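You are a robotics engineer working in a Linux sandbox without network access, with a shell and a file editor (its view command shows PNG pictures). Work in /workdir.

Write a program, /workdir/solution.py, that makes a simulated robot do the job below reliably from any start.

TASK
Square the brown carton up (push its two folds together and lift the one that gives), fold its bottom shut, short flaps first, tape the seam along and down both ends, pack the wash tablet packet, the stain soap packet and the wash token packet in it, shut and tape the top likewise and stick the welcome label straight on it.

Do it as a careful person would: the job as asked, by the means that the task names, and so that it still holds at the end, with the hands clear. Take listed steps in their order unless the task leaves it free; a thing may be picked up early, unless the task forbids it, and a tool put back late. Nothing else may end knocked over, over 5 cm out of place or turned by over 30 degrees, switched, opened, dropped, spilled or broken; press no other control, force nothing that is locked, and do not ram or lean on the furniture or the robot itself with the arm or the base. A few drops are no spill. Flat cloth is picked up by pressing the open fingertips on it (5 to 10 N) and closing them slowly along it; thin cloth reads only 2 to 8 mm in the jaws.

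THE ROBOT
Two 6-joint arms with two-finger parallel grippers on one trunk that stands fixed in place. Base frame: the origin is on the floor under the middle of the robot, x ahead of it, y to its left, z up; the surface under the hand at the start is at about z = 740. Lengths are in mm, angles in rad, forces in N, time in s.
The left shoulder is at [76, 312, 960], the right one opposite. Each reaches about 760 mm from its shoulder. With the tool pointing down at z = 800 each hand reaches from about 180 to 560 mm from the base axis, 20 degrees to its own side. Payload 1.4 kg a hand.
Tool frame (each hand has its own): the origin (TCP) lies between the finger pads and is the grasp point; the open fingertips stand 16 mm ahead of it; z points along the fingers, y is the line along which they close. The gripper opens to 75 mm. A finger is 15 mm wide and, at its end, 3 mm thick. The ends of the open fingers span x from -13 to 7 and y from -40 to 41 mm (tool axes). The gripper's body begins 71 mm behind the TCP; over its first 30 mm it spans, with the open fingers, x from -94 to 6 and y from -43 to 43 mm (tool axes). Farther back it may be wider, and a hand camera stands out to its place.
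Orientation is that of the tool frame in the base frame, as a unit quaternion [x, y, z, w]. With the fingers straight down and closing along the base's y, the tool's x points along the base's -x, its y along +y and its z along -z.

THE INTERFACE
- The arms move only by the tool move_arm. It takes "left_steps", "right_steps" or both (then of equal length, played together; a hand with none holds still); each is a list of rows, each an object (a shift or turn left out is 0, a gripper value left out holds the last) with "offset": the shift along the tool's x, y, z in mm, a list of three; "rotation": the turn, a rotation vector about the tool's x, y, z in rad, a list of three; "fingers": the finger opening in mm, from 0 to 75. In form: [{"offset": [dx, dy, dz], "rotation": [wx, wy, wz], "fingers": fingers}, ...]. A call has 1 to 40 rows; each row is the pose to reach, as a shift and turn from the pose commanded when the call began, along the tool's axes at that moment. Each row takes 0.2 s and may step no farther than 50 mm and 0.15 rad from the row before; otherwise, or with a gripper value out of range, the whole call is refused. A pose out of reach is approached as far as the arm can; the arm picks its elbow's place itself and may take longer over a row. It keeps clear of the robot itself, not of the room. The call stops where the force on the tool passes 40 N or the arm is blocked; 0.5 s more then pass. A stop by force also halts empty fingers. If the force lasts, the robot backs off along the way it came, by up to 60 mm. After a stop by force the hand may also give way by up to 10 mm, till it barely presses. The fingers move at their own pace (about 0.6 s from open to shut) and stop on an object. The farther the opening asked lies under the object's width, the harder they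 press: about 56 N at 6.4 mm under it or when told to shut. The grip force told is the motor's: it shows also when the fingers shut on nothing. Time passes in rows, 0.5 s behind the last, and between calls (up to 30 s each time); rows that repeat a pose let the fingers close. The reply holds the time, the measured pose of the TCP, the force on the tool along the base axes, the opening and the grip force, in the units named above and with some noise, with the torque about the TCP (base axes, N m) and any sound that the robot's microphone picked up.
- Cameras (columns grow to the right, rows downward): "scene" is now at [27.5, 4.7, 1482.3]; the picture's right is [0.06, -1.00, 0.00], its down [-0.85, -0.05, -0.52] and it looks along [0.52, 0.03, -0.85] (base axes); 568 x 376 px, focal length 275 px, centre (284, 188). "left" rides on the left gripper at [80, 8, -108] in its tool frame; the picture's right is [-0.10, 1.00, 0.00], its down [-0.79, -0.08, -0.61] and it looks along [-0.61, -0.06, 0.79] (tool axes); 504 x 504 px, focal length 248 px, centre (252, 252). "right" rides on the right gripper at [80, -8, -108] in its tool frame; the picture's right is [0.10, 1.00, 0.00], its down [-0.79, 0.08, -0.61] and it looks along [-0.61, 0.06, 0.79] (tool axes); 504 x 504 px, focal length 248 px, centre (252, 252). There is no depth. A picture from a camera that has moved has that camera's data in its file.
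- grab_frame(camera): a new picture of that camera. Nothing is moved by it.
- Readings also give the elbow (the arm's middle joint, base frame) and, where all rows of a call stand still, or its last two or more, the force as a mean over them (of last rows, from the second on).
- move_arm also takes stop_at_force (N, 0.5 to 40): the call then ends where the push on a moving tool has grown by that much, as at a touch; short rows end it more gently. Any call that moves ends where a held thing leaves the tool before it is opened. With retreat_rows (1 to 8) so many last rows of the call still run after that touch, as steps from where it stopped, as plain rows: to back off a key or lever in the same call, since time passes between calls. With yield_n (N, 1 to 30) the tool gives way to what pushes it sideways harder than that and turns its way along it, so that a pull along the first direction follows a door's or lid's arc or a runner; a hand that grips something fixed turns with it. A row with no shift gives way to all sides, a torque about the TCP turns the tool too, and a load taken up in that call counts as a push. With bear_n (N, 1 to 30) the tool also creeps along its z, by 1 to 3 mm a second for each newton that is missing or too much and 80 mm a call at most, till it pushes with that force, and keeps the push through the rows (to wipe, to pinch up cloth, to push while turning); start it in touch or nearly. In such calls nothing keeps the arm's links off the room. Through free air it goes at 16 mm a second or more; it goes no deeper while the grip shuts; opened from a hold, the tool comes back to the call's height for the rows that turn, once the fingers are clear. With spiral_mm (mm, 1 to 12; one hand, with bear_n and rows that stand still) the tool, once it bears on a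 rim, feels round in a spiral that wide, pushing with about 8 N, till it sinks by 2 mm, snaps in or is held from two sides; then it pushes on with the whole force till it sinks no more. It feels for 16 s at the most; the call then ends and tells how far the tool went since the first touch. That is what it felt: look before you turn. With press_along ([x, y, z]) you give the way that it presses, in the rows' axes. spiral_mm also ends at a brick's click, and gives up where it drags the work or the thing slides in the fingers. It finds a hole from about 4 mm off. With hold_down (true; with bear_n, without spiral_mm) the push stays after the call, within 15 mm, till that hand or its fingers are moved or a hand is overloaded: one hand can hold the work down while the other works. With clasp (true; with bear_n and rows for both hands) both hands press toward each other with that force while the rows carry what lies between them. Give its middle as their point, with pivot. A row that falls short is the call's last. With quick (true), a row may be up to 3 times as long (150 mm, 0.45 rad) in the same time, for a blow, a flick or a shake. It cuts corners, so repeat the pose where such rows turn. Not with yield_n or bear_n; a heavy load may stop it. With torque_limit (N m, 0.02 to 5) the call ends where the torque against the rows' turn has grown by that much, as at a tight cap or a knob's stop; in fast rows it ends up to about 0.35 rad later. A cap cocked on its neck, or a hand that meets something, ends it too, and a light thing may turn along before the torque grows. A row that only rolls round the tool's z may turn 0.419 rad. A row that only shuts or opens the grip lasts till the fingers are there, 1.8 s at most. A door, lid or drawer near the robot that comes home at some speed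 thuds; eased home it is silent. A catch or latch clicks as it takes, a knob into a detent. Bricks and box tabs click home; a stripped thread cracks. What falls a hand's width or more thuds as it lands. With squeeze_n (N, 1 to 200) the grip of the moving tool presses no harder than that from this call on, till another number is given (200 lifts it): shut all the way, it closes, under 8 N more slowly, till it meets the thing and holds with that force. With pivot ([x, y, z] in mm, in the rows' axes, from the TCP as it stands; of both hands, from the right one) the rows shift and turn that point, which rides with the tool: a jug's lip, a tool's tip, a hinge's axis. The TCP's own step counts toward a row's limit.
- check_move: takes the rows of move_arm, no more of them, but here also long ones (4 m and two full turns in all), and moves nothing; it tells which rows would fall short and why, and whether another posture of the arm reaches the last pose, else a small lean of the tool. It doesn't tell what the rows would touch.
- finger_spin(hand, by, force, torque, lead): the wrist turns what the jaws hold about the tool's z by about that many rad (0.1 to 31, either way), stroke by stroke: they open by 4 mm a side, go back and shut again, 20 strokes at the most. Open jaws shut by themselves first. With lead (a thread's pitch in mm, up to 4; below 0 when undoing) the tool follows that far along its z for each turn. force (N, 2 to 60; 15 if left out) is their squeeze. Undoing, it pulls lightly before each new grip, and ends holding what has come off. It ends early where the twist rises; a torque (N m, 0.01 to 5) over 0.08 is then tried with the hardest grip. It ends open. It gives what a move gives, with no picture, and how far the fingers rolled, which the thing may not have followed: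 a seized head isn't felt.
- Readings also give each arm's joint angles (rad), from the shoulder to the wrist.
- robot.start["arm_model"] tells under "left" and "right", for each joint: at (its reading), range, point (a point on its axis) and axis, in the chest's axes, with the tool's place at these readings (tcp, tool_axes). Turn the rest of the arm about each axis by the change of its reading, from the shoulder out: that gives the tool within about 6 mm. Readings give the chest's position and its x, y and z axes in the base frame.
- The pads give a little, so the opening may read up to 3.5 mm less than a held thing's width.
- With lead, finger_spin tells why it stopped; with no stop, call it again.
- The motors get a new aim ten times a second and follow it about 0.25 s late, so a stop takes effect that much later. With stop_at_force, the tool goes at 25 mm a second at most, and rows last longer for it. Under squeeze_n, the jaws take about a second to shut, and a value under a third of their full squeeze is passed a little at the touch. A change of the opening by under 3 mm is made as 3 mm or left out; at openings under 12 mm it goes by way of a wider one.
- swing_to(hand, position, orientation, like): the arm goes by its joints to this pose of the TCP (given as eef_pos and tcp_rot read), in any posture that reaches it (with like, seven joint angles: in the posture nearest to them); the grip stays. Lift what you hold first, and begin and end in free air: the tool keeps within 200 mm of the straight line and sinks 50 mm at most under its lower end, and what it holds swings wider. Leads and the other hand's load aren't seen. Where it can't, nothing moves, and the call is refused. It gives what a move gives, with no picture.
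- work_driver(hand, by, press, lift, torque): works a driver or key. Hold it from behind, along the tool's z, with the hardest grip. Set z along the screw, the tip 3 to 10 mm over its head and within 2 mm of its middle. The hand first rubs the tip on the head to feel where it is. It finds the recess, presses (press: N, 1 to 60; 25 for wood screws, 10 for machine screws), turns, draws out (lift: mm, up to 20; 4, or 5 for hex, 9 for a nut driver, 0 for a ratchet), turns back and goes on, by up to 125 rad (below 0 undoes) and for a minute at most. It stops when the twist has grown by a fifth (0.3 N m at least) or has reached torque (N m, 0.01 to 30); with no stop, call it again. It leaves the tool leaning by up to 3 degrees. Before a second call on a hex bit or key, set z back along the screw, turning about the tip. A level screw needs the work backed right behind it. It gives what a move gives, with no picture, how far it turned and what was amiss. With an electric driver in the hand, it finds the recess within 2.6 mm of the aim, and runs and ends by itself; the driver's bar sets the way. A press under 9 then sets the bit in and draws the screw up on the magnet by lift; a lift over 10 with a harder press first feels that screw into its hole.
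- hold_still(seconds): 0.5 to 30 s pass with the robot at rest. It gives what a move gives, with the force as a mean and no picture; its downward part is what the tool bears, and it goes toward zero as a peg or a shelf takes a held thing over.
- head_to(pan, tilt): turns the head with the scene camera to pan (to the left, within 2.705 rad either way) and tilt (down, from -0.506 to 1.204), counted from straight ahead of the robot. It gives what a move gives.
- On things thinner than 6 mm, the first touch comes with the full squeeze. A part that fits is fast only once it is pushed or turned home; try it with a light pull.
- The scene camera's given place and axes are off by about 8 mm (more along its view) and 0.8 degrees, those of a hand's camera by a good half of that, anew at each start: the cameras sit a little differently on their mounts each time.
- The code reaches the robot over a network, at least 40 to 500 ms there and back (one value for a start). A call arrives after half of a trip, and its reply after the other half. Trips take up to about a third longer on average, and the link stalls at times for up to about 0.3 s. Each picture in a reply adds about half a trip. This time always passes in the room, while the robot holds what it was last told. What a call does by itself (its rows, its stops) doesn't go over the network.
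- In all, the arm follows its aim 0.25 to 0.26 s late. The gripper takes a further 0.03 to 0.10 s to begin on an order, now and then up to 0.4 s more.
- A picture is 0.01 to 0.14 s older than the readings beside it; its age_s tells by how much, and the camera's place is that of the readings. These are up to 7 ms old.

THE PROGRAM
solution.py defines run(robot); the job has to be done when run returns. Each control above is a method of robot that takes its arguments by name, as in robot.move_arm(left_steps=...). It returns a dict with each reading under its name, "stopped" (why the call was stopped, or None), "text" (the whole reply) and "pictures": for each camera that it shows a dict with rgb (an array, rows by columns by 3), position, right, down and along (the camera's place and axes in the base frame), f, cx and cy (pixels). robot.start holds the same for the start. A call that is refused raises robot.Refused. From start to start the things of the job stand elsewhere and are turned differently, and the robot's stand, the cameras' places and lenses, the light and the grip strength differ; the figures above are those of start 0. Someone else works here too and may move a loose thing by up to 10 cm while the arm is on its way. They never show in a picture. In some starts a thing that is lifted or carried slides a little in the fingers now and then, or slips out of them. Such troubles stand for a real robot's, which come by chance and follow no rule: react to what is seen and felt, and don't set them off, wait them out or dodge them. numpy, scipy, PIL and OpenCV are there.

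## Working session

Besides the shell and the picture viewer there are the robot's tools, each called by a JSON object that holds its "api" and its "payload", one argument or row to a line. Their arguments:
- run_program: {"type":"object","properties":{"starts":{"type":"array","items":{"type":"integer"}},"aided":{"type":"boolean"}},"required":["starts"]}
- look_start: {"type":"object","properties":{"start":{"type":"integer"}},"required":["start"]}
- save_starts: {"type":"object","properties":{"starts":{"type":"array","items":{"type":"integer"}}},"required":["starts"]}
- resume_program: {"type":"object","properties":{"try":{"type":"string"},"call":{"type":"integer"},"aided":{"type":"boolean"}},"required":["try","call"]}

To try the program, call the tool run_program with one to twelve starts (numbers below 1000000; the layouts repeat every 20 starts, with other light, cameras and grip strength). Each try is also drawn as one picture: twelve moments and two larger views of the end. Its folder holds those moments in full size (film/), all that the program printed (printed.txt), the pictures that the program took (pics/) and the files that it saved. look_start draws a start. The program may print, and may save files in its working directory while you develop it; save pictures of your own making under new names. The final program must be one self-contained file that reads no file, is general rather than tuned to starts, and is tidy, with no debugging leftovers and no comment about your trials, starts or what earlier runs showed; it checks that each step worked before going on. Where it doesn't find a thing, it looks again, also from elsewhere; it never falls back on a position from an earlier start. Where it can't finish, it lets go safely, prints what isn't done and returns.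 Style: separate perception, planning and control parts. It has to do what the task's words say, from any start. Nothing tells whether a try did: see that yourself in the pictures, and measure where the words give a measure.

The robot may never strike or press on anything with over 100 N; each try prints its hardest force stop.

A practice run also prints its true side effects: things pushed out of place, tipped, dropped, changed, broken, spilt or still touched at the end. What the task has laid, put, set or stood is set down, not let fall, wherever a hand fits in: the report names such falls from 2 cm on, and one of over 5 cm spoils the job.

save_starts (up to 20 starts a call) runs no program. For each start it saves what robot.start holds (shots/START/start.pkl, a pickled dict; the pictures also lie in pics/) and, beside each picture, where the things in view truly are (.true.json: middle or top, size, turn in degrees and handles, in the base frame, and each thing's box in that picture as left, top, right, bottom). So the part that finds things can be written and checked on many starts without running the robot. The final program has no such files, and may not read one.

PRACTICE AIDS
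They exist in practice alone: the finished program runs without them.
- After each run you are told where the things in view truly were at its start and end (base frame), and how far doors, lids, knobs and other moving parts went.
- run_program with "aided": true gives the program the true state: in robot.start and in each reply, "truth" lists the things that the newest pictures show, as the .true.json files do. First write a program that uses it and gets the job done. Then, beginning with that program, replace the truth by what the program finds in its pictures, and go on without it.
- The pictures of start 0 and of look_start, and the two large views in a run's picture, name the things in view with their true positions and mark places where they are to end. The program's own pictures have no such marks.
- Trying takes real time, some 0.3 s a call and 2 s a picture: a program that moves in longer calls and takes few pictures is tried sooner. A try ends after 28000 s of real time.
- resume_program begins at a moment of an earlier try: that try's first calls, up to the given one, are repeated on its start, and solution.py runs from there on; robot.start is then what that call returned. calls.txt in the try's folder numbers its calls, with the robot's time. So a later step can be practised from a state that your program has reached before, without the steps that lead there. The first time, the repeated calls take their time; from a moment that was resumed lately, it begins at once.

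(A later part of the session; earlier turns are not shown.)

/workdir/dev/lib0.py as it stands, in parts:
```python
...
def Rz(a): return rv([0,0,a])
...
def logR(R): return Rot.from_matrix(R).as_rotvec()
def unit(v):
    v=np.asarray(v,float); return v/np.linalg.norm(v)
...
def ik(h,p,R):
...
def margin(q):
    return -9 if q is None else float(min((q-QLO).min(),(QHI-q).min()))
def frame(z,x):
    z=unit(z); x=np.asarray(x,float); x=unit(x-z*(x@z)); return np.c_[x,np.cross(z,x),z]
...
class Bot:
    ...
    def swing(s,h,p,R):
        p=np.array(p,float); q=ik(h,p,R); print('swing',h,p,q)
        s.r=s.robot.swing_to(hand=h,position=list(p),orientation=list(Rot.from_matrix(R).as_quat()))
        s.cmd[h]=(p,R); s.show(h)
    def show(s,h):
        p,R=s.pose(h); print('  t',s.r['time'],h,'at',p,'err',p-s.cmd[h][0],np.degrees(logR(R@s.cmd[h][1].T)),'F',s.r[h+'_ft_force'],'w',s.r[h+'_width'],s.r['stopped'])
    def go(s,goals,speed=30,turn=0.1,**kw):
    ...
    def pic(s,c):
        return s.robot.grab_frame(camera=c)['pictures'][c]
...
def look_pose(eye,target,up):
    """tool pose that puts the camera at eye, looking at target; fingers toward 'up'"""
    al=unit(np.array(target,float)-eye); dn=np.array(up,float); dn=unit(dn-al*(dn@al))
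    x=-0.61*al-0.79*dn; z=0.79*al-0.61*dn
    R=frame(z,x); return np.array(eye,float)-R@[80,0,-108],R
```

View /workdir/runs/003_start3/film.png

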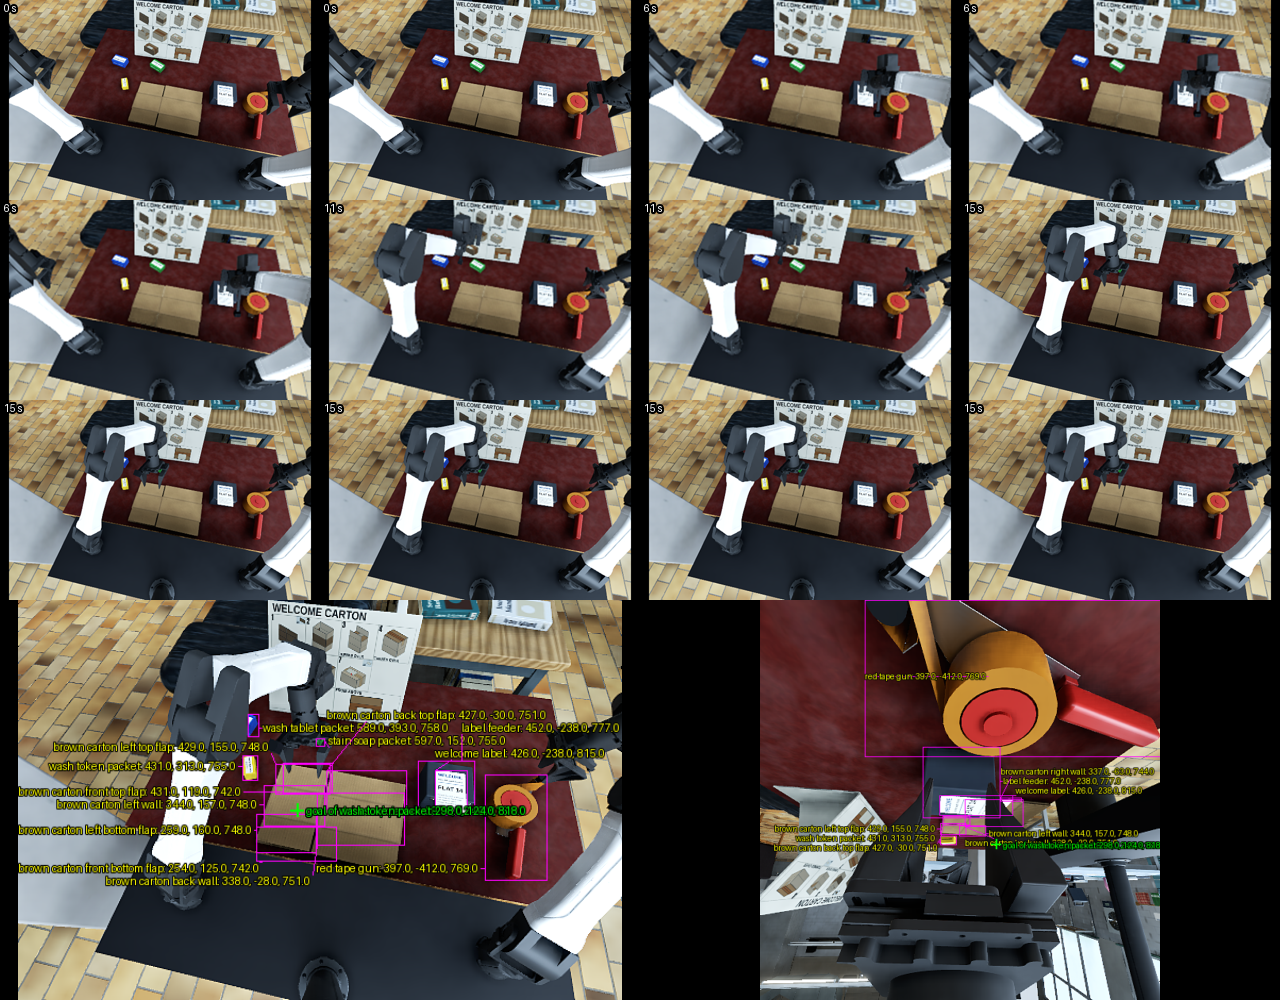

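```bash
cd /workdir/dev; cat > mont.py <<'EOF'
import sys
from PIL import Image, ImageDraw
# usage: mont.py out cols scale files...   (hand pictures are turned upright by 180 deg)
out,cols,sc=sys.argv[1],int(sys.argv[2]),float(sys.argv[3]); fs=sys.argv[4:]
ims=[]
for f in fs:
    im=Image.open(f).convert('RGB')
    if im.size[0]==im.size[1]: im=im.rotate(180)
    im=im.resize((int(im.size[0]*sc),int(im.size[1]*sc)),Image.LANCZOS); ImageDraw.Draw(im).text((3,3),f.split('/')[-1],fill=(255,255,0)); ims.append(im)
w=max(i.size[0] for i in ims);h=max(i.size[1] for i in ims)
W=Image.new('RGB',(w*cols,h*((len(ims)+cols-1)//cols)))
for k,i in enumerate(ims): W.paste(i,((k%cols)*w,(k//cols)*h))
W.save(out)
EOF
P=../runs/003_start3/pics; python3 mont.py /tmp/a.png 3 1.2 $P/003_right.png $P/005_right.png $P/007_right.png $P/010_right.png $P/012_right.png $P/014_right.png;  python3 mont.py /tmp/b.png 2 1.7 $P/016_left.png $P/019_left.png; grep -n "^{'stopped'" ../runs/003_start3/printed.txt | cut -c1-900; tail -32 ../runs/003_start3/printed.txt | cut -c1-300 | head -30
```

```text
244:{'stopped': None, 'text': 'right hand would fall short: row 2 (row 2: joint 4, 6 at its end (1 is at the shoulder); short by 499.0 mm and 0.0 rad; no clear posture reaches the last pose from here)', 'right hand would fall short': 'row 2 (row 2: joint 4, 6 at its end (1 is at the shoulder); short by 499.0 mm and 0.0 rad; no clear posture reaches the last pose from here)', 'truth': [{'name': 'brown carton', 'centre': [343.0, 122.0, 742.0], 'size': [220.0, 101.0, 4.0], 'yaw': -92.0, 'tilt': 0, 'foot_top_z': [740.0, 743.0]}, {'name': 'wash tablet packet', 'centre': [589.0, 393.0, 758.0], 'size': [88.0, 54.0, 36.0], 'yaw': 78.0, 'tilt': 0, 'foot_top_z': [740.0, 776.0]}, {'name': 'brown carton inside', 'top':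 [298.0, 124.0, 818.0], 'size': [208.0, 138.0], 'yaw': -92.0}, {'name': 'stain soap packet', 'centre': [597.0, 152.0, 755.0], 'size': [84.0, 50.0, 30.0], 'yaw': -116.0, 'tilt': 0, 'foo
right_width: 75.0
right_finger_force: 0.1
right_joint angles: [-0.412, 0.841, 0.0, 1.169, 1.351, 1.11, -2.039]
right_elbow: [258.9, -387.1, 1135.9]
chest position: [-0.0, -0.1, 960.2]
chest axes: [[1.0, 0.0, 0.0], [0.0, 1.0, 0.0], [0.0, 0.0, 1.0]]
head pan, tilt: [0.19, 1.114]
  t 14.9 right at [ 470.8 -434.9  892.6] err [ 0.8    2.289 -2.798] [0.064 0.392 0.103] F [0.6, 0.0, -0.5] w 40.0 None
time: 14.9
left_eef_pos: [377.6, 126.8, 877.6]
left_tcp_rot: [0.015, 0.987, -0.091, -0.131]
left_ft_force: [-1.1, 0.3, -0.2]
left_torque: [-0.04, 0.02, 0.02]
left_width: 75.0
left_finger_force: 0.1
left_joint angles: [0.347, 0.74, 0.0, 1.304, 1.292, 1.314, 0.291]
left_elbow: [245.9, 233.1, 1155.0]
right_eef_pos: [470.8, -434.9, 892.6]
right_tcp_rot: [0.684, -0.684, -0.183, -0.178]
right_ft_force: [0.6, 0.0, -0.5]
right_torque: [-0.04, -0.05, 0.01]
right_width: 40.0
right_finger_force: 0.1
right_joint angles: [-0.41, 0.824, 0.0, 1.019, 1.527, 1.103, -2.035]
right_elbow: [256.1, -384.9, 1138.9]
right joints allow a turn about the tool's z of: [0.0, 0.0]
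chest position: [-0.0, -0.1, 960.2]
chest axes: [[1.0, 0.0, 0.0], [0.0, 1.0, 0.0], [0.0, 0.0, 1.0]]
head pan, tilt: [0.19, 1.114] dict_keys(['stopped', 'text', 'time', 'left_eef_pos', 'left_tcp_rot', 'left_ft_force', 'left_torque', 'left_width', 'left_finger_force', 'left_joint angles', 'left_elbow', 'right_eef_pos', 'right_tcp_rot', 'right_ft_force', 'right_torque', 'right_width', 'right_finger_f
{'stopped': None, 'text': 'right hand would fall short: row 2 (row 2: joint 4, 6 at its end (1 is at the shoulder); short by 499.0 mm and 0.0 rad; no clear posture reaches the last pose from here)', 'right hand would fall short': 'row 2 (row 2: joint 4, 6 at its end (1 is at the shoulder); short by 
```

View /tmp/a.png

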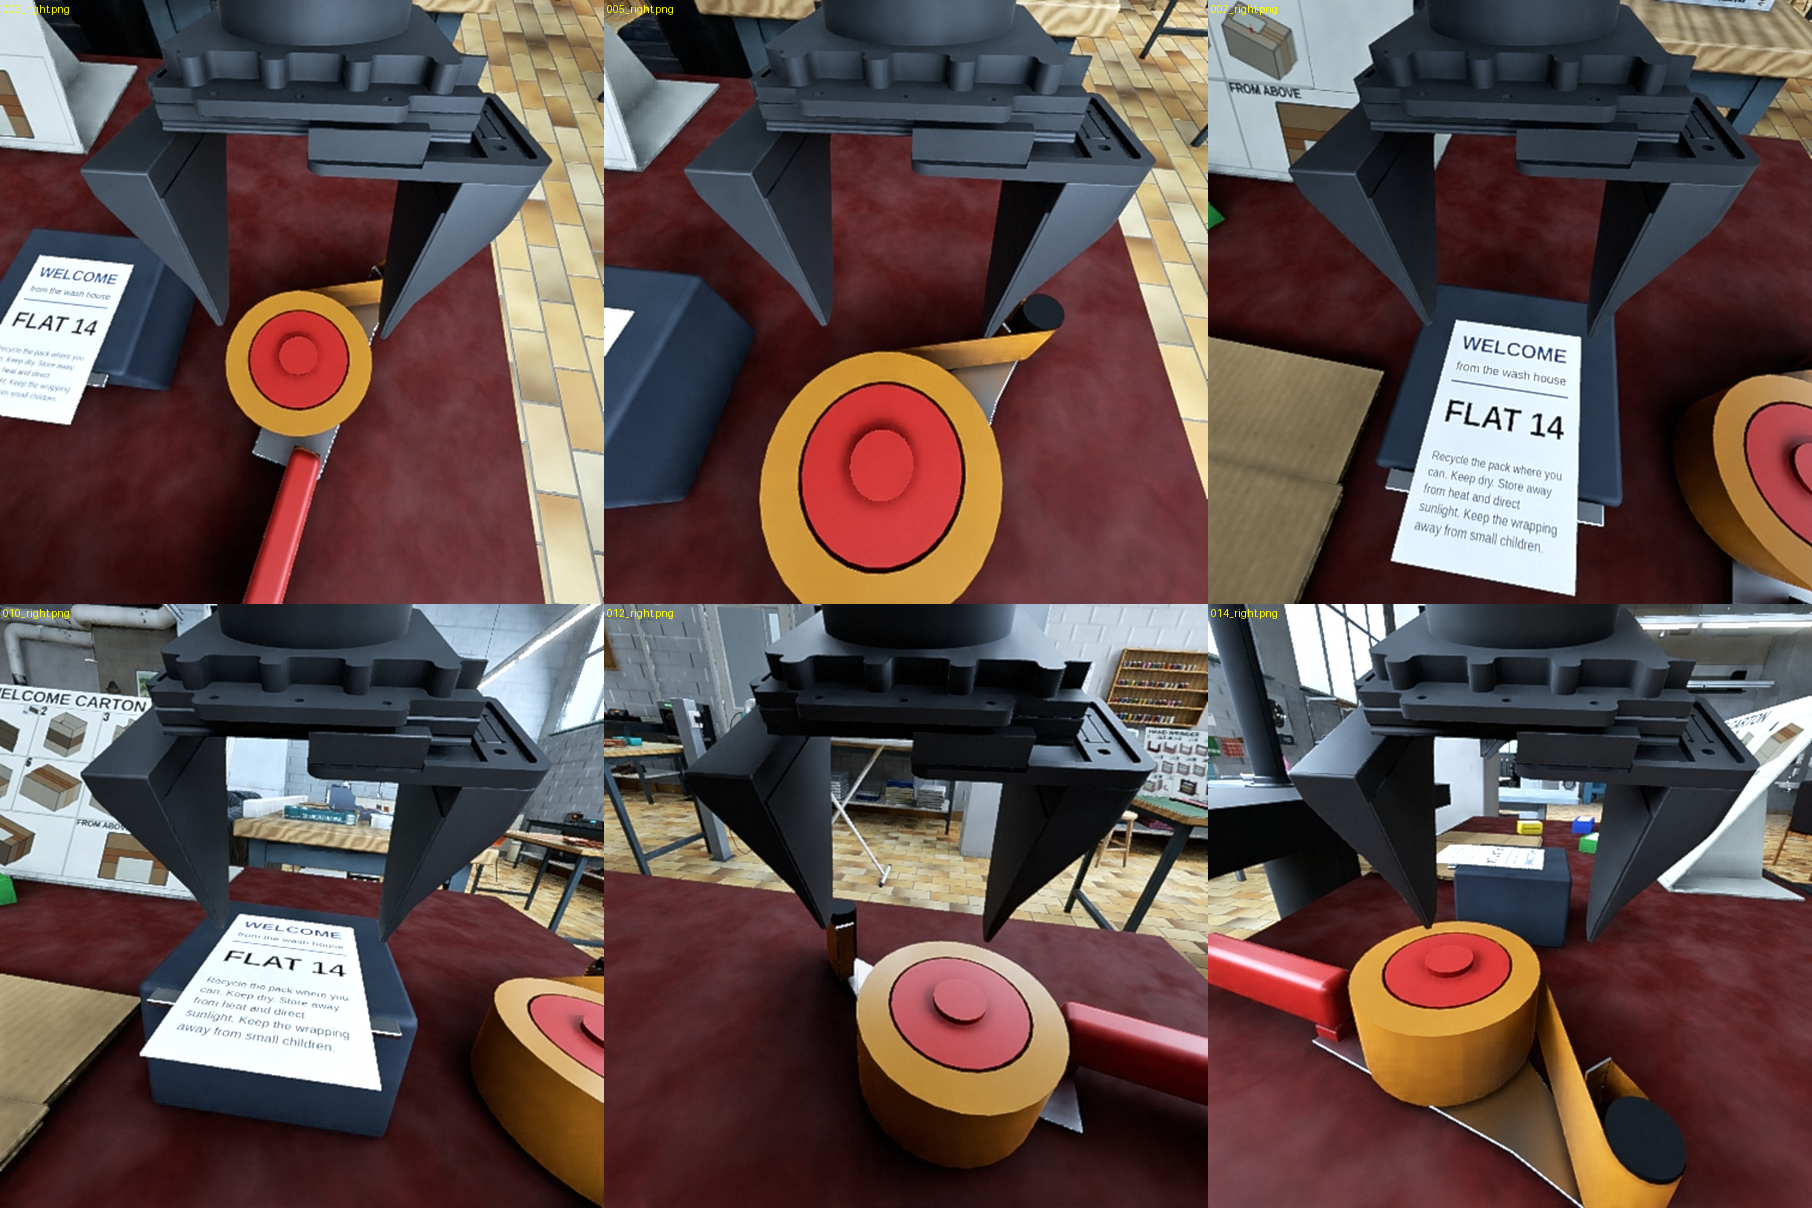

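View /tmp/b.png

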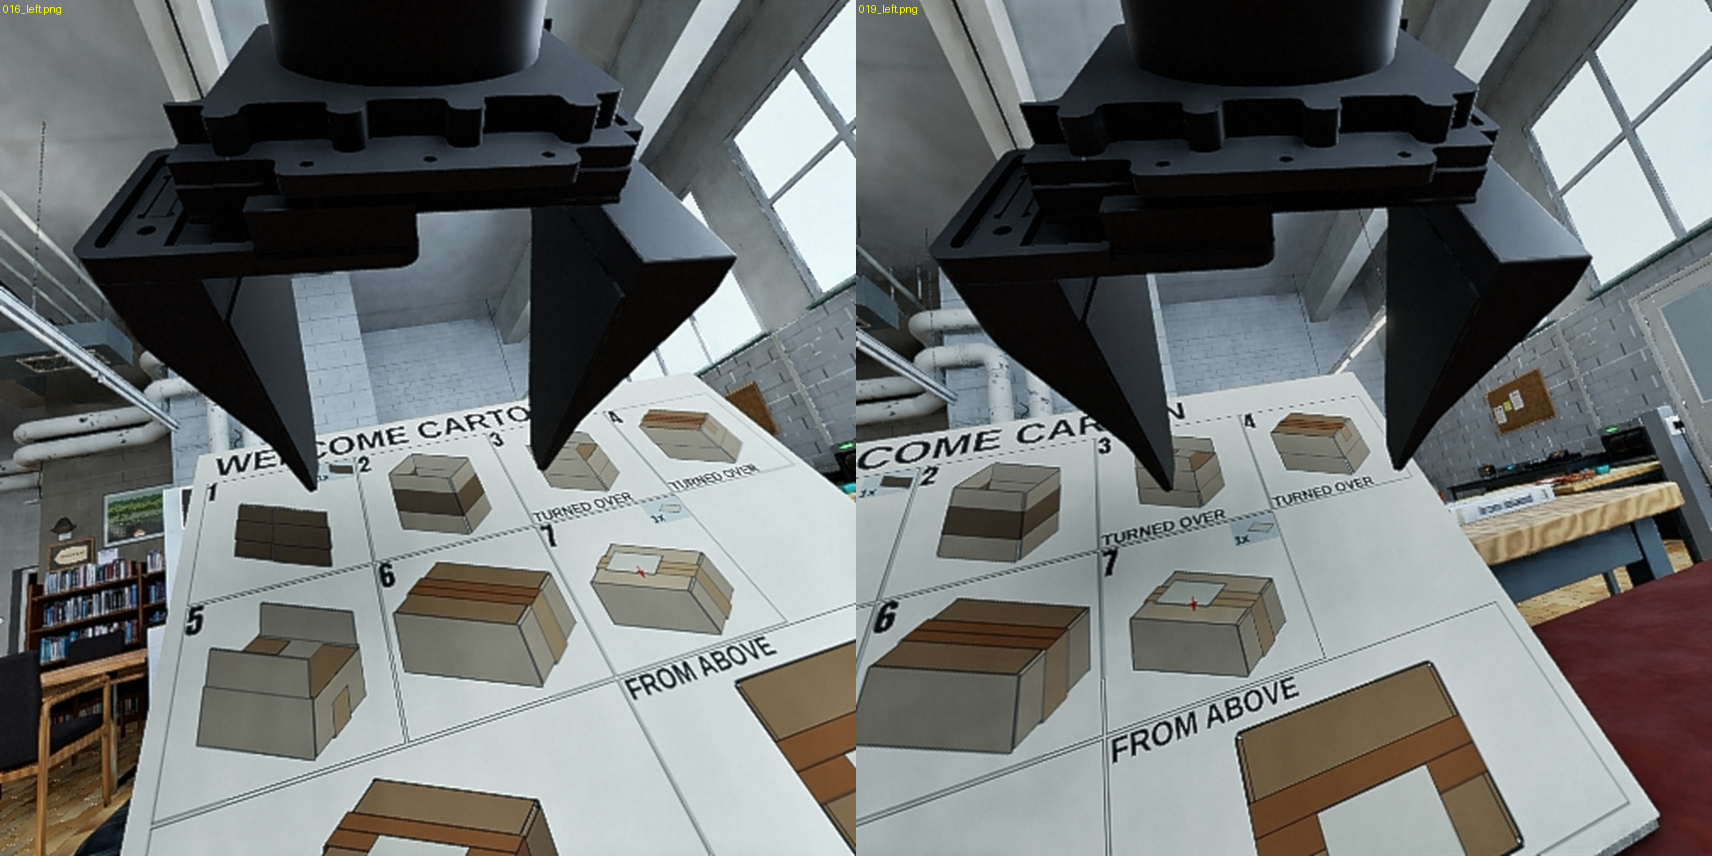

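```bash
cd /workdir/dev; cat > e1.py <<'EOF'
def aim(eye,target,up,off=0.35):
    eye=np.array(eye,float); al=unit(np.array(target,float)-eye); dn=np.array(up,float); dn=unit(dn-al*(dn@al))
    return look_pose(eye,eye+al*np.cos(off)+dn*np.sin(off),dn)
VIEWS=[
('right',(470,-470,910),(490,-470,770),(1,0,0)),
('right',(520,-480,900),(520,-475,770),(1,0,0)),
('right',(430,-530,900),(510,-480,770),(0,0,1)),
('right',(450,-540,830),(510,-480,770),(0,0,1)),
('right',(420,-430,1000),(420,-430,770),(1,0,0)),
('right',(340,-420,930),(340,-420,770),(1,0,0)),
('left',(500,190,1020),(760,200,920),(0,0,1)),
('left',(560,170,900),(730,170,800),(0,0,1)),
('left',(560,0,900),(715,-20,800),(0,0,1)),
('left',(560,50,1000),(760,50,900),(0,0,1)),
]
def run(robot):
    b=Bot(robot)
    for h,e,t,u in VIEWS:
        p,R=aim(e,t,u,0.45)
        try:
            b.swing(h,p,R); b.pic(h)
        except robot.Refused as ex: print('refused',ex)
if __name__=='__main__':
    for h,e,t,u in VIEWS:
        p,R=aim(e,t,u,0.45); q=ik(h,p,R); print(p,q,margin(q))
EOF
cat lib0.py e1.py > ../solution.py; python3 ../solution.py
```

```text
[ 542.745 -470.     796.986] None -9
[ 576.031 -475.305  777.924] None -9
[ 529.301 -467.937  834.034] [-0.389  0.848  1.201  0.838  1.233 -0.904] 0.6978336449414089
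[ 543.407 -446.593  805.216] [-0.446  0.864  1.371  0.607  0.875 -1.122] 0.8397331981684153
[ 476.031 -430.     877.834] None -9
[ 396.031 -420.     807.834] [-0.283  0.832  1.403  1.106  1.628 -0.277] 0.429737412639873
[ 634.036  195.155 1028.474] [0.234 0.55  1.214 0.399 1.799 0.151] 1.137132887648962
[693.708 170.    886.354] [0.236 1.056 0.788 0.48  1.744 0.161] 0.753286703763057
[692.008 -17.033 881.353] None -9
[694.326  50.    995.481] None -9
```

{"api": "run_program", "payload": {
  "starts": [3]
}}

```text
start 3: the program ran to its end; ended at 7 s after 15 calls; force stops 0; side effects: none; picture: runs/004_start3/film.png
truly, at the start (base frame, mm): brown carton middle [343.0, 122.0, 742.0], turned -92.0 degrees; wash tablet packet middle [589.0, 393.0, 758.0], turned 78.0 degrees; brown carton inside top [298.0, 124.0, 818.0], turned -92.0 degrees; stain soap packet middle [597.0, 152.0, 755.0], turned -116.0 degrees; wash token packet middle [431.0, 313.0, 755.0], turned -158.0 degrees; welcome label middle [426.0, -238.0, 815.0], turned -89.0 degrees; red tape gun middle [397.0, -412.0, 769.0], turned -12.0 degrees; label feeder middle [452.0, -238.0, 777.0], turned -89.0 degrees; brown carton right wall middle [337.0, -63.0, 744.0], turned to 2.0 degrees (shut 90.0, open 0.0); brown carton right bottom flap middle [252.0, -60.0, 744.0], turned to -0.0 degrees (shut 90.0, open 0.0); brown carton right top flap middle [422.0, -65.0, 744.0], turned to -0.0 degrees (shut 90.0, open 0.0); brown carton back wall middle [338.0, -28.0, 751.0], turned to 178.0 degrees (shut 90.0, open 0.0); brown carton back bottom flap middle [249.0, -25.0, 751.0], turned to 0.0 degrees (shut 90.0, open 0.0); brown carton back top flap middle [427.0, -30.0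, 751.0], turned to 0.0 degrees (shut 90.0, open 0.0)
truly, at the end (base frame, mm): brown carton inside top [298.0, 124.0, 818.0], turned -92.0 degrees; stain soap packet middle [597.0, 152.0, 755.0], turned -116.0 degrees; wash token packet middle [431.0, 313.0, 755.0], turned -158.0 degrees; welcome label middle [426.0, -238.0, 815.0], turned -89.0 degrees; red tape gun middle [287.0, -397.0, 769.0], turned -19.0 degrees; leaflet middle [768.0, 113.0, 873.0], turned -89.0 degrees; label feeder middle [452.0, -238.0, 777.0], turned -89.0 degrees; brown carton left top flap middle [429.0, 155.0, 748.0], turned to 0.0 degrees (shut 90.0, open 0.0); brown carton front top flap middle [431.0, 119.0, 742.0], turned to 0.0 degrees (shut 90.0, open 0.0); brown carton back top flap middle [427.0, -30.0, 751.0], turned to 0.0 degrees (shut 90.0, open 0.0); brown carton left wall middle [344.0, 157.0, 748.0], turned to 2.0 degrees (shut 90.0, open 0.0); brown carton back wall middle [338.0, -28.0, 751.0], turned to 178.0 degrees (shut 90.0, open 0.0); brown carton back bottom flap middle [249.0, -25.0, 751.0], turned to 0.0 degrees (shut 90.0, open 0.0); brown carton left bottom flap middle [259.0, 160.0, 748.0], turned to 0.0 degrees (shut 90.0, open 0.0)
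truly, parts that move: brown carton right wall turns from 90 (shut) to 0 (open) degrees: 2 at the start, 2 to 2 on the way, 2 at the end; brown carton right bottom flap turns from 90 (shut) to 0 (open) degrees: -0 at the start, -0 to -0 on the way, -0 at the end; brown carton right top flap turns from 90 (shut) to 0 (open) degrees: -0 at the start, -0 to -0 on the way, -0 at the end; brown carton back wall turns from 90 (shut) to 0 (open) degrees: 178 at the start, 178 to 178 on the way, 178 at the end; brown carton back bottom flap turns from 90 (shut) to 0 (open) degrees: 0 at the start, 0 to 0 on the way, 0 at the end; brown carton back top flap turns from 90 (shut) to 0 (open) degrees: 0 at the start, 0 to 0 on the way, 0 at the end; brown carton left top flap turns from 90 (shut) to 0 (open) degrees: 0 at the start, 0 to 0 on the way, 0 at the end; brown carton front top flap turns from 90 (shut) to 0 (open) degrees: 0 at the start, 0 to 0 on the way, 0 at the end
swing right [ 542.745 -470.     796.986] None
refused it found no way there; nothing moved
swing right [ 576.031 -475.305  777.924] None
refused it found no way there; nothing moved
swing right [ 529.301 -467.937  834.034] [-0.389  0.848  1.201  0.838  1.233 -0.904]
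  t 1.4 right at [ 526.9 -465.3  831.4] err [-2.401  2.637 -2.634] [ 0.017  0.692 -0.162] F [0.0, -0.1, 0.8] w 75.0 None
swing right [ 543.407 -446.593  805.216] [-0.446  0.864  1.371  0.607  0.875 -1.122]
  t 2.3 right at [ 544.7 -447.2  808.5] err [ 1.293 -0.607  3.284] [-0.317 -0.198  0.059] F [2.3, -2.0, 0.0] w 75.0 None
swing right [ 476.031 -430.     877.834] None
refused it found no way there; nothing moved
swing right [ 396.031 -420.     807.834] [-0.283  0.832  1.403  1.106  1.628 -0.277]
  t 3.5 right at [ 397.4 -420.4  804.8] err [ 1.369 -0.4   -3.034] [-0.126  0.044 -0.102] F [0.4, -0.4, -0.4] w 75.0 None
swing left [ 634.036  195.155 1028.474] [0.234 0.55  1.214 0.399 1.799 0.151]
  t 5.2 left at [ 633.   189.3 1032.2] err [-1.036 -5.855  3.726] [-0.093 -0.301 -0.821] F [3.0, -1.2, 1.2] w 75.0 None
swing left [693.708 170.    886.354] [0.236 1.056 0.788 0.48  1.744 0.161]
  t 6.4 left at [689.8 169.6 870.3] err [ -3.908  -0.4   -16.054] [ 0.395  0.976 -0.327] F [1.6, -0.3, -1.9] w 75.0 None
swing left [692.008 -17.033 881.353] None
refused it found no way there; nothing moved
swing left [694.326  50.    995.481] None
refused it found no way there; nothing moved
```

```bash
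cd /workdir/dev; P=../runs/004_start3/pics; ls $P; python3 mont.py /tmp/a.png 2 1.7 $(ls $P/0*_right.png | sed -n 2,3p) $(ls $P/0*_left.png | sed -n 2,3p)
```

```text
000_left.json
000_left.png
000_right.json
000_right.png
000_scene.json
000_scene.png
004_right.json
004_right.png
006_right.json
006_right.png
009_right.json
009_right.png
012_left.json
012_left.png
014_left.json
014_left.png
```

View /tmp/a.png

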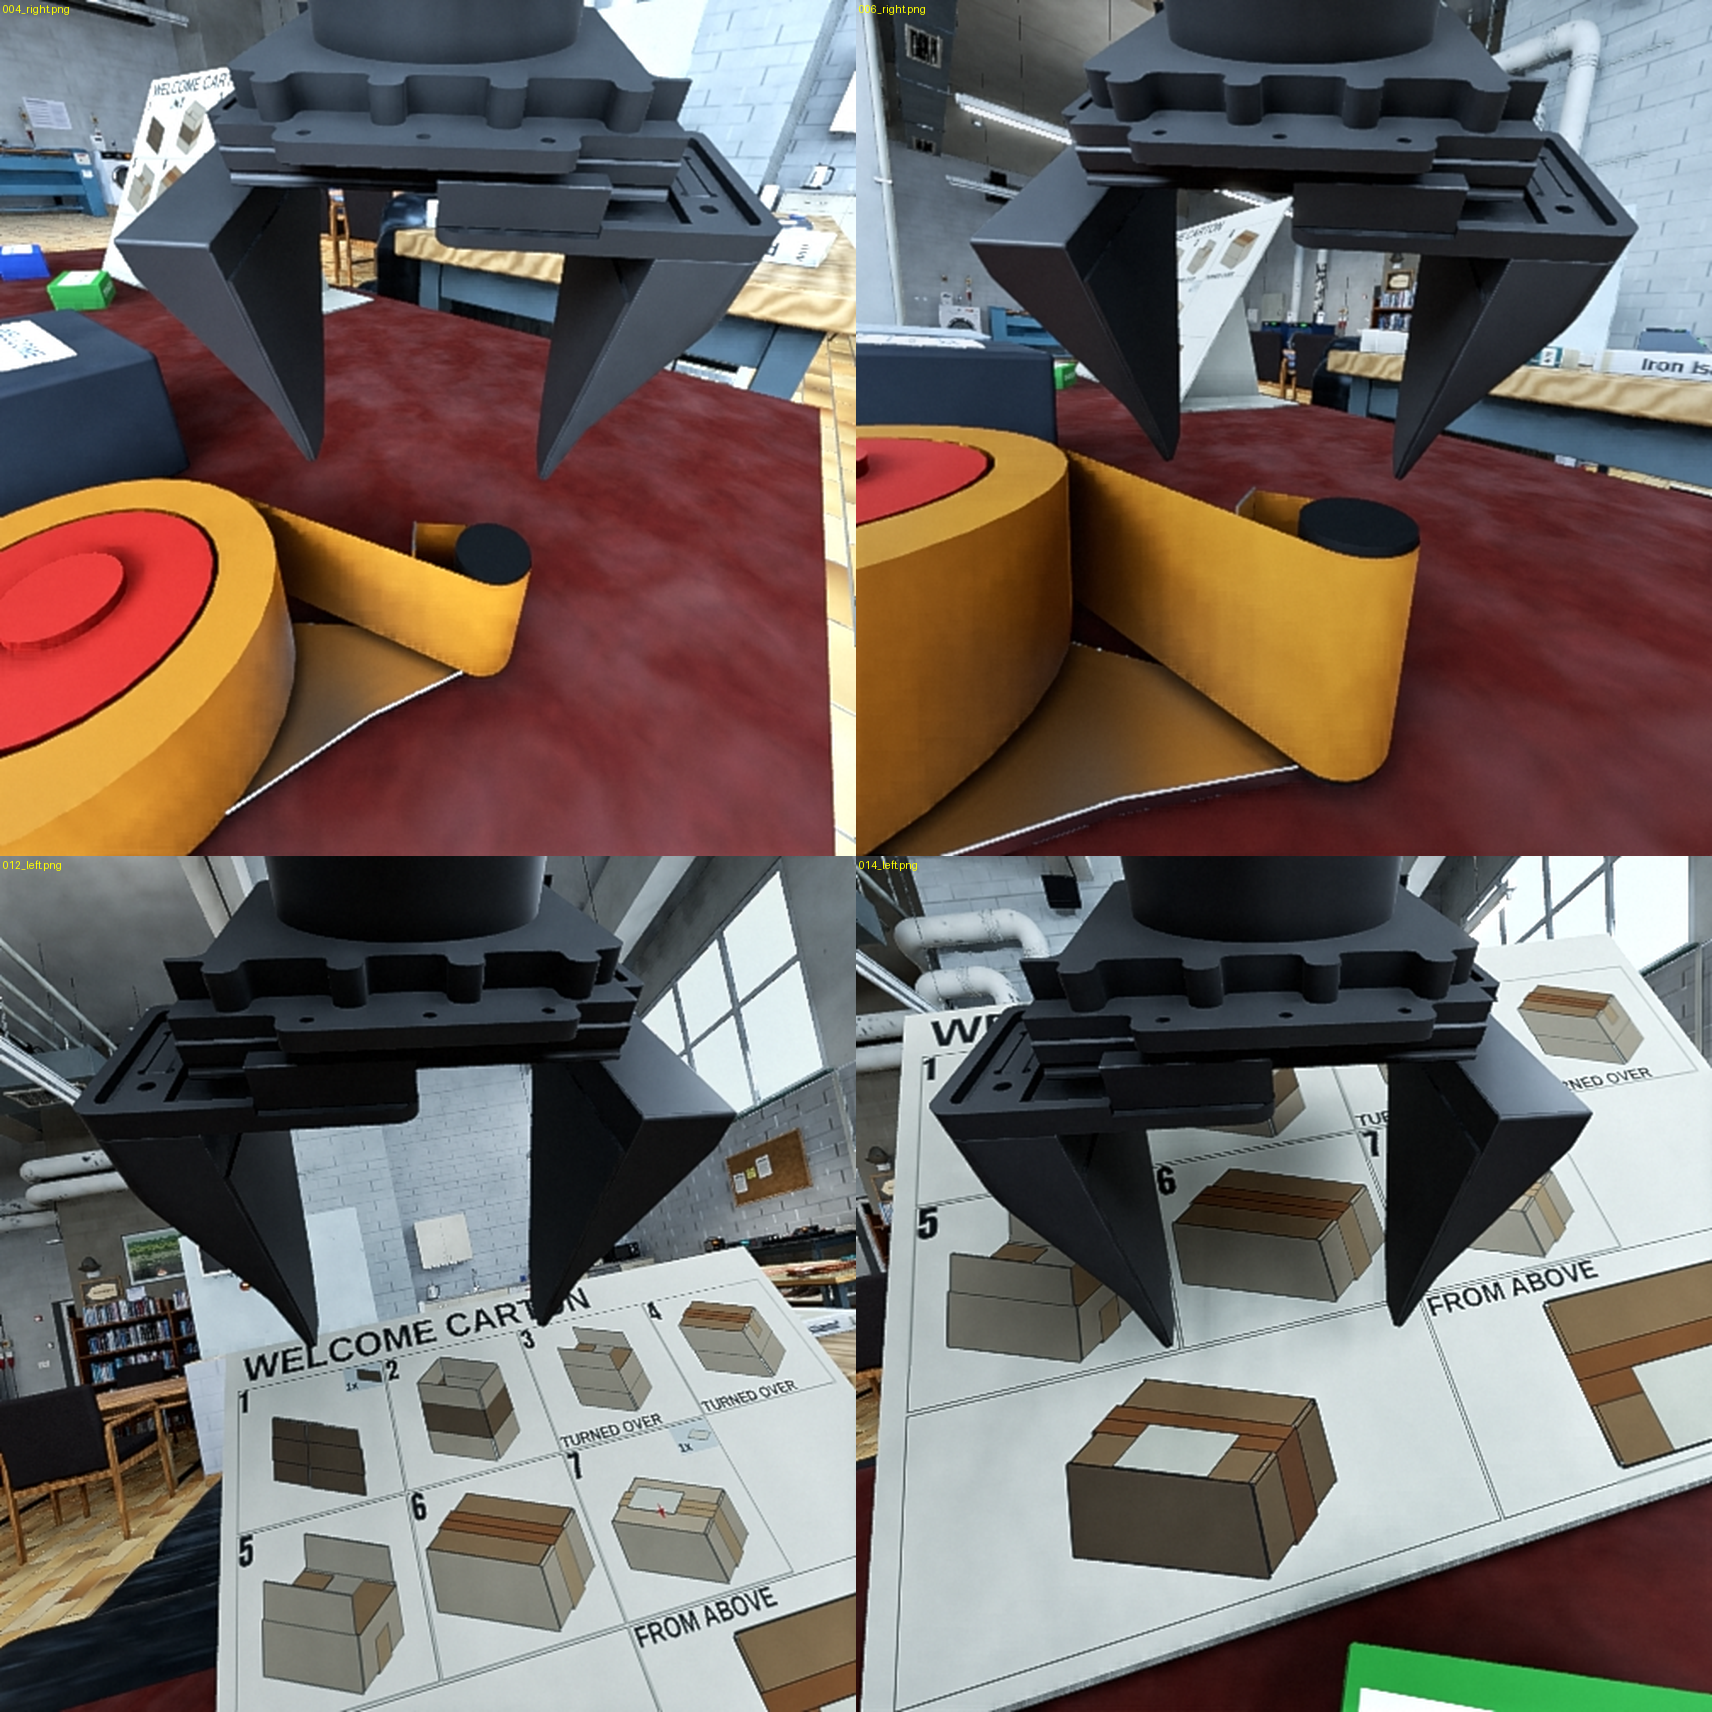

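```bash
cd /workdir/dev; cat > lib1.py <<'EOF'

def T(b):
    return {t['name'].replace('brown carton ','').replace('brown ',''):t for t in b.r.get('truth',[])}
def tr(b,pic='scene'):
    if pic:
        r=b.robot.grab_frame(camera=pic); b.r=dict(b.r,truth=r['truth'])
    t=T(b); s=''
    if 'carton' in t: c=t['carton']; s+=f"carton {c['centre']} yaw {c['yaw']} tilt {c['tilt']} z {c['foot_top_z']} "
    s+=' '.join(''.join(w[0] for w in n.split()).upper()+f"={v['now']:.0f}" for n,v in sorted(t.items()) if 'now' in v)
    print('  TRUTH',s); return t
def path(b,P,**kw):
    """P: hand -> list of (p,R,f), one a row"""
    n=max(len(v) for v in P.values())
    for i in range(0,n,40):
        a={}
        for h,rows in P.items():
            rows=(rows+[rows[-1]]*n)[i:min(i+40,n)]; p0,R0=b.cmd[h]
            for p,R,f in rows:
                q=ik(h,p,R)
                if margin(q)<0: print('  !! limit',h,p,q)
            a[h+'_steps']=[dict(offset=list(R0.T@(p-p0)),rotation=list(logR(R0.T@R)),**({} if f is None else {'fingers':f})) for p,R,f in rows]
            b.cmd[h]=(np.array(rows[-1][0],float),rows[-1][1])
        b.r=b.robot.move_arm(**a,**kw)
        for h in P: b.show(h)
        if 'sound' in b.r['text'] or 'heard' in b.r['text']: print([l for l in b.r['text'].split('\n') if 'sound' in l or 'heard' in l])
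EOF
cat > e2.py <<'EOF'
def run(robot):
    b=Bot(robot); t=tr(b); c=t['carton']; a=np.radians(c['yaw']); ex=Rz(a)[:,0]; ey=Rz(a)[:,1]; ez=np.array([0,0,1.]); o=np.array([*c['centre'][:2],740.])
    tl=np.radians(30)
    RL=frame(-ez*np.cos(tl)+ex*np.sin(tl),-ey); RR=frame(-ez*np.cos(tl)-ex*np.sin(tl),-ey)
    tipL=lambda x,z:o+ex*x+ez*z-RL[:,2]*16
    tipR=lambda x,z:o+ex*x+ez*z-RR[:,2]*16
    b.go({'left':(tipL(-135,130),RL,0),'right':(tipR(285,130),RR,0)})
    b.go({'left':(tipL(-135,20),RL,0),'right':(tipR(285,20),RR,0)})
    for z in [10,5,0,-5,-10,-15,-20,-5]:
        b.go({'left':(tipL(-135,z),RL,0),'right':(tipR(285,z),RR,0)})
    tr(b); b.pic('left'); b.pic('right')
    for x in [15,20,25,30,35,40]:
        b.go({'left':(tipL(-135+x,-5),RL,0),'right':(tipR(285-x,-5),RR,0)}); tr(b,None)
    b.pic('left'); b.pic('right')
    for an in [5,10,20,30,45,60,75,90,100]:
        r=140; an=np.radians(an)
        b.go({'left':(tipL(-100,-5),RL,0),'right':(tipR(110+r*np.cos(an),r*np.sin(an)-5),RR,0)},speed=8); tr(b)
    b.pic('left'); b.pic('right')
    b.go({'right':(tipR(200,160),RR,0)},speed=8); tr(b)
    robot.hold_still(seconds=3); tr(b)
EOF
cat lib0.py lib1.py e2.py > ../solution.py
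```

```text
(no output)
```

{"api": "run_program", "payload": {
  "starts": [5],
  "aided": true
}}

```text
start 5: the program ran to its end; ended at 54 s after 46 calls; force stops 0; side effects: none; picture: runs/005_start5/film.png
truly, at the start (base frame, mm): brown carton middle [345.0, 70.0, 742.0], turned -90.0 degrees; wash tablet packet middle [429.0, 314.0, 758.0], turned -83.0 degrees; brown carton inside top [300.0, 70.0, 818.0], turned -90.0 degrees; stain soap packet middle [321.0, 269.0, 755.0], turned 101.0 degrees; wash token packet middle [545.0, 335.0, 755.0], turned 8.0 degrees; welcome label middle [440.0, -285.0, 815.0], turned -90.0 degrees; brown carton back bottom flap middle [256.0, -80.0, 751.0], turned to 0.0 degrees (shut 90.0, open 0.0); brown carton back wall middle [345.0, -80.0, 751.0], turned to 178.0 degrees (shut 90.0, open 0.0); brown carton front bottom flap middle [256.0, 70.0, 742.0], turned to 0.0 degrees (shut 90.0, open 0.0); brown carton left bottom flap middle [260.0, 105.0, 748.0], turned to 0.0 degrees (shut 90.0, open 0.0); brown carton left wall middle [345.0, 105.0, 748.0], turned to 2.0 degrees (shut 90.0, open 0.0); brown carton back top flap middle [434.0, -80.0, 751.0], turned to 0.0 degrees (shut 90.0, open 0.0); brown carton front top flap middle [434.0, 70.0, 742.0], turned to 0.0 degrees (shut 90.0, open 0.0); brown carton left top flap middle [430.0, 105.0, 748.0], turned to 0.0 degrees (shut 90.0, open 0.0); label feeder middle [466.0, -285.0, 777.0], turned -90.0 degrees; leaflet middle [684.0, 50.0, 873.0], turned -90.0 degrees
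truly, at the end (base frame, mm): brown carton middle [345.0, 70.0, 742.0], turned -90.0 degrees; wash tablet packet middle [429.0, 314.0, 758.0], turned -83.0 degrees; brown carton inside top [300.0, 70.0, 818.0], turned -90.0 degrees; stain soap packet middle [321.0, 270.0, 755.0], turned 101.0 degrees; wash token packet middle [545.0, 335.0, 755.0], turned 8.0 degrees; welcome label middle [440.0, -285.0, 815.0], turned -90.0 degrees; brown carton left wall middle [345.0, 105.0, 748.0], turned to 2.0 degrees (shut 90.0, open 0.0); brown carton left top flap middle [430.0, 105.0, 748.0], turned to 0.0 degrees (shut 90.0, open 0.0); brown carton left bottom flap middle [260.0, 105.0, 748.0], turned to 0.0 degrees (shut 90.0, open 0.0); brown carton front top flap middle [434.0, 70.0, 742.0], turned to 0.0 degrees (shut 90.0, open 0.0); brown carton front bottom flap middle [256.0, 70.0, 742.0], turned to 0.0 degrees (shut 90.0, open 0.0); brown carton back wall middle [345.0, -80.0, 751.0], turned to 178.0 degrees (shut 90.0, open 0.0); brown carton right bottom flap middle [260.0, -115.0, 744.0], turned to -0.0 degrees (shut 90.0, open 0.0); brown carton back bottom flap middle [256.0, -80.0, 751.0], turned to 0.0 degrees (shut 90.0, open 0.0); brown carton back top flap middle [434.0, -80.0, 751.0], turned to 0.0 degrees (shut 90.0, open 0.0); label feeder middle [466.0, -285.0, 777.0], turned -90.0 degrees
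truly, parts that move: brown carton back bottom flap turns from 90 (shut) to 0 (open) degrees: 0 at the start, 0 to 0 on the way, 0 at the end; brown carton back wall turns from 90 (shut) to 0 (open) degrees: 178 at the start, 178 to 178 on the way, 178 at the end; brown carton front bottom flap turns from 90 (shut) to 0 (open) degrees: 0 at the start, 0 to 0 on the way, 0 at the end; brown carton left bottom flap turns from 90 (shut) to 0 (open) degrees: 0 at the start, 0 to 0 on the way, 0 at the end; brown carton left wall turns from 90 (shut) to 0 (open) degrees: 2 at the start, 2 to 2 on the way, 2 at the end; brown carton back top flap turns from 90 (shut) to 0 (open) degrees: 0 at the start, 0 to 0 on the way, 0 at the end; brown carton front top flap turns from 90 (shut) to 0 (open) degrees: 0 at the start, 0 to 0 on the way, 0 at the end; brown carton left top flap turns from 90 (shut) to 0 (open) degrees: 0 at the start, 0 to 0 on the way, 0 at the end
 [ 4.7   13.4    5.244] [ 2.456 -0.146  1.226] F [-0.2, 6.4, 5.5] w 0.0 None
  t 31.2 right at [ 344.2 -172.4  813.5] err [-0.8   -3.156 -5.356] [-0.927  0.221  0.059] F [0.3, -0.2, -1.0] w 0.0 None
  TRUTH carton [345.0, 70.0, 742.0] yaw -90.0 tilt 0 z [740.0, 743.0] BBF=0 BTF=0 BW=178 FBF=0 FTF=0 LBF=0 LTF=0 LW=2 RBF=-0 RW=2
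  t 33.6 left at [349.8 191.2 754. ] err [ 4.8   13.2    5.144] [ 2.456 -0.146  1.226] F [0.2, 5.8, 6.5] w 0.0 None
  t 33.6 right at [ 344.6 -149.6  843.8] err [-0.4   -2.605 -4.051] [-0.455  0.221  0.059] F [0.9, 0.1, -1.5] w 0.0 None
  TRUTH carton [345.0, 70.0, 742.0] yaw -90.0 tilt 0 z [740.0, 743.0] BBF=0 BTF=0 BW=178 FBF=0 FTF=0 LBF=0 LTF=0 LW=2 RBF=-0 RW=2
  t 36.1 left at [349.8 191.1 754. ] err [ 4.8   13.1    5.144] [ 2.456 -0.257  1.256] F [0.3, 5.3, 6.6] w 0.0 None
  t 36.1 right at [ 344.8 -119.4  867.6] err [-0.2 -1.4 -2.5] [0.128 0.413 0.229] F [0.7, -0.4, -1.2] w 0.0 None
  TRUTH carton [345.0, 70.0, 742.0] yaw -90.0 tilt 0 z [740.0, 743.0] BBF=0 BTF=0 BW=178 FBF=0 FTF=0 LBF=0 LTF=0 LW=2 RBF=-0 RW=2
  t 38.5 left at [349.8 191.  754. ] err [ 4.8   13.     5.144] [ 2.456 -0.257  1.256] F [0.6, 5.8, 4.5] w 0.0 None
  t 38.5 right at [344.5 -85.5 883.2] err [-0.5   -1.265 -0.886] [0.269 0.081 0.14 ] F [0.7, -0.7, 0.1] w 0.0 None
  TRUTH carton [345.0, 70.0, 742.0] yaw -90.0 tilt 0 z [740.0, 743.0] BBF=0 BTF=0 BW=178 FBF=0 FTF=0 LBF=0 LTF=0 LW=2 RBF=-0 RW=2
  t 41.0 left at [349.8 190.8 754. ] err [ 4.8   12.8    5.144] [ 2.456 -0.257  1.256] F [0.7, 5.5, 6.1] w 0.0 None
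  t 41.0 right at [343.3 -49.8 889.9] err [-1.7   -1.8    1.044] [0.128 0.302 0.2  ] F [-1.0, -1.1, -0.3] w 0.0 None
  TRUTH carton [345.0, 70.0, 742.0] yaw -90.0 tilt 0 z [740.0, 743.0] BBF=0 BTF=0 BW=178 FBF=0 FTF=0 LBF=0 LTF=0 LW=2 RBF=-0 RW=2
  t 43.3 left at [349.8 190.7 754. ] err [ 4.8   12.7    5.144] [ 2.456 -0.257  1.256] F [0.8, 5.6, 6.8] w 0.0 None
  t 43.3 right at [344.4 -25.6 887.6] err [-0.6   -1.911  0.871] [0.128 0.081 0.14 ] F [-2.9, -1.4, -0.2] w 0.0 None
  TRUTH carton [345.0, 70.0, 742.0] yaw -90.0 tilt 0 z [740.0, 743.0] BBF=0 BTF=0 BW=178 FBF=0 FTF=0 LBF=0 LTF=0 LW=2 RBF=-0 RW=2
  t 49.1 right at [ 345.7 -137.9  912.7] err [ 0.7    0.1   -1.156] [-0.455  0.081  0.14 ] F [-0.4, 0.5, -1.2] w 0.0 None
  TRUTH carton [345.0, 70.0, 742.0] yaw -90.0 tilt 0 z [740.0, 743.0] BBF=0 BTF=0 BW=178 FBF=0 FTF=0 LBF=0 LTF=0 LW=2
  TRUTH carton [345.0, 70.0, 742.0] yaw -90.0 tilt 0 z [740.0, 743.0] BBF=0 BTF=0 BW=178 FBF=0 FTF=0 LBF=0 LTF=0 LW=2
```

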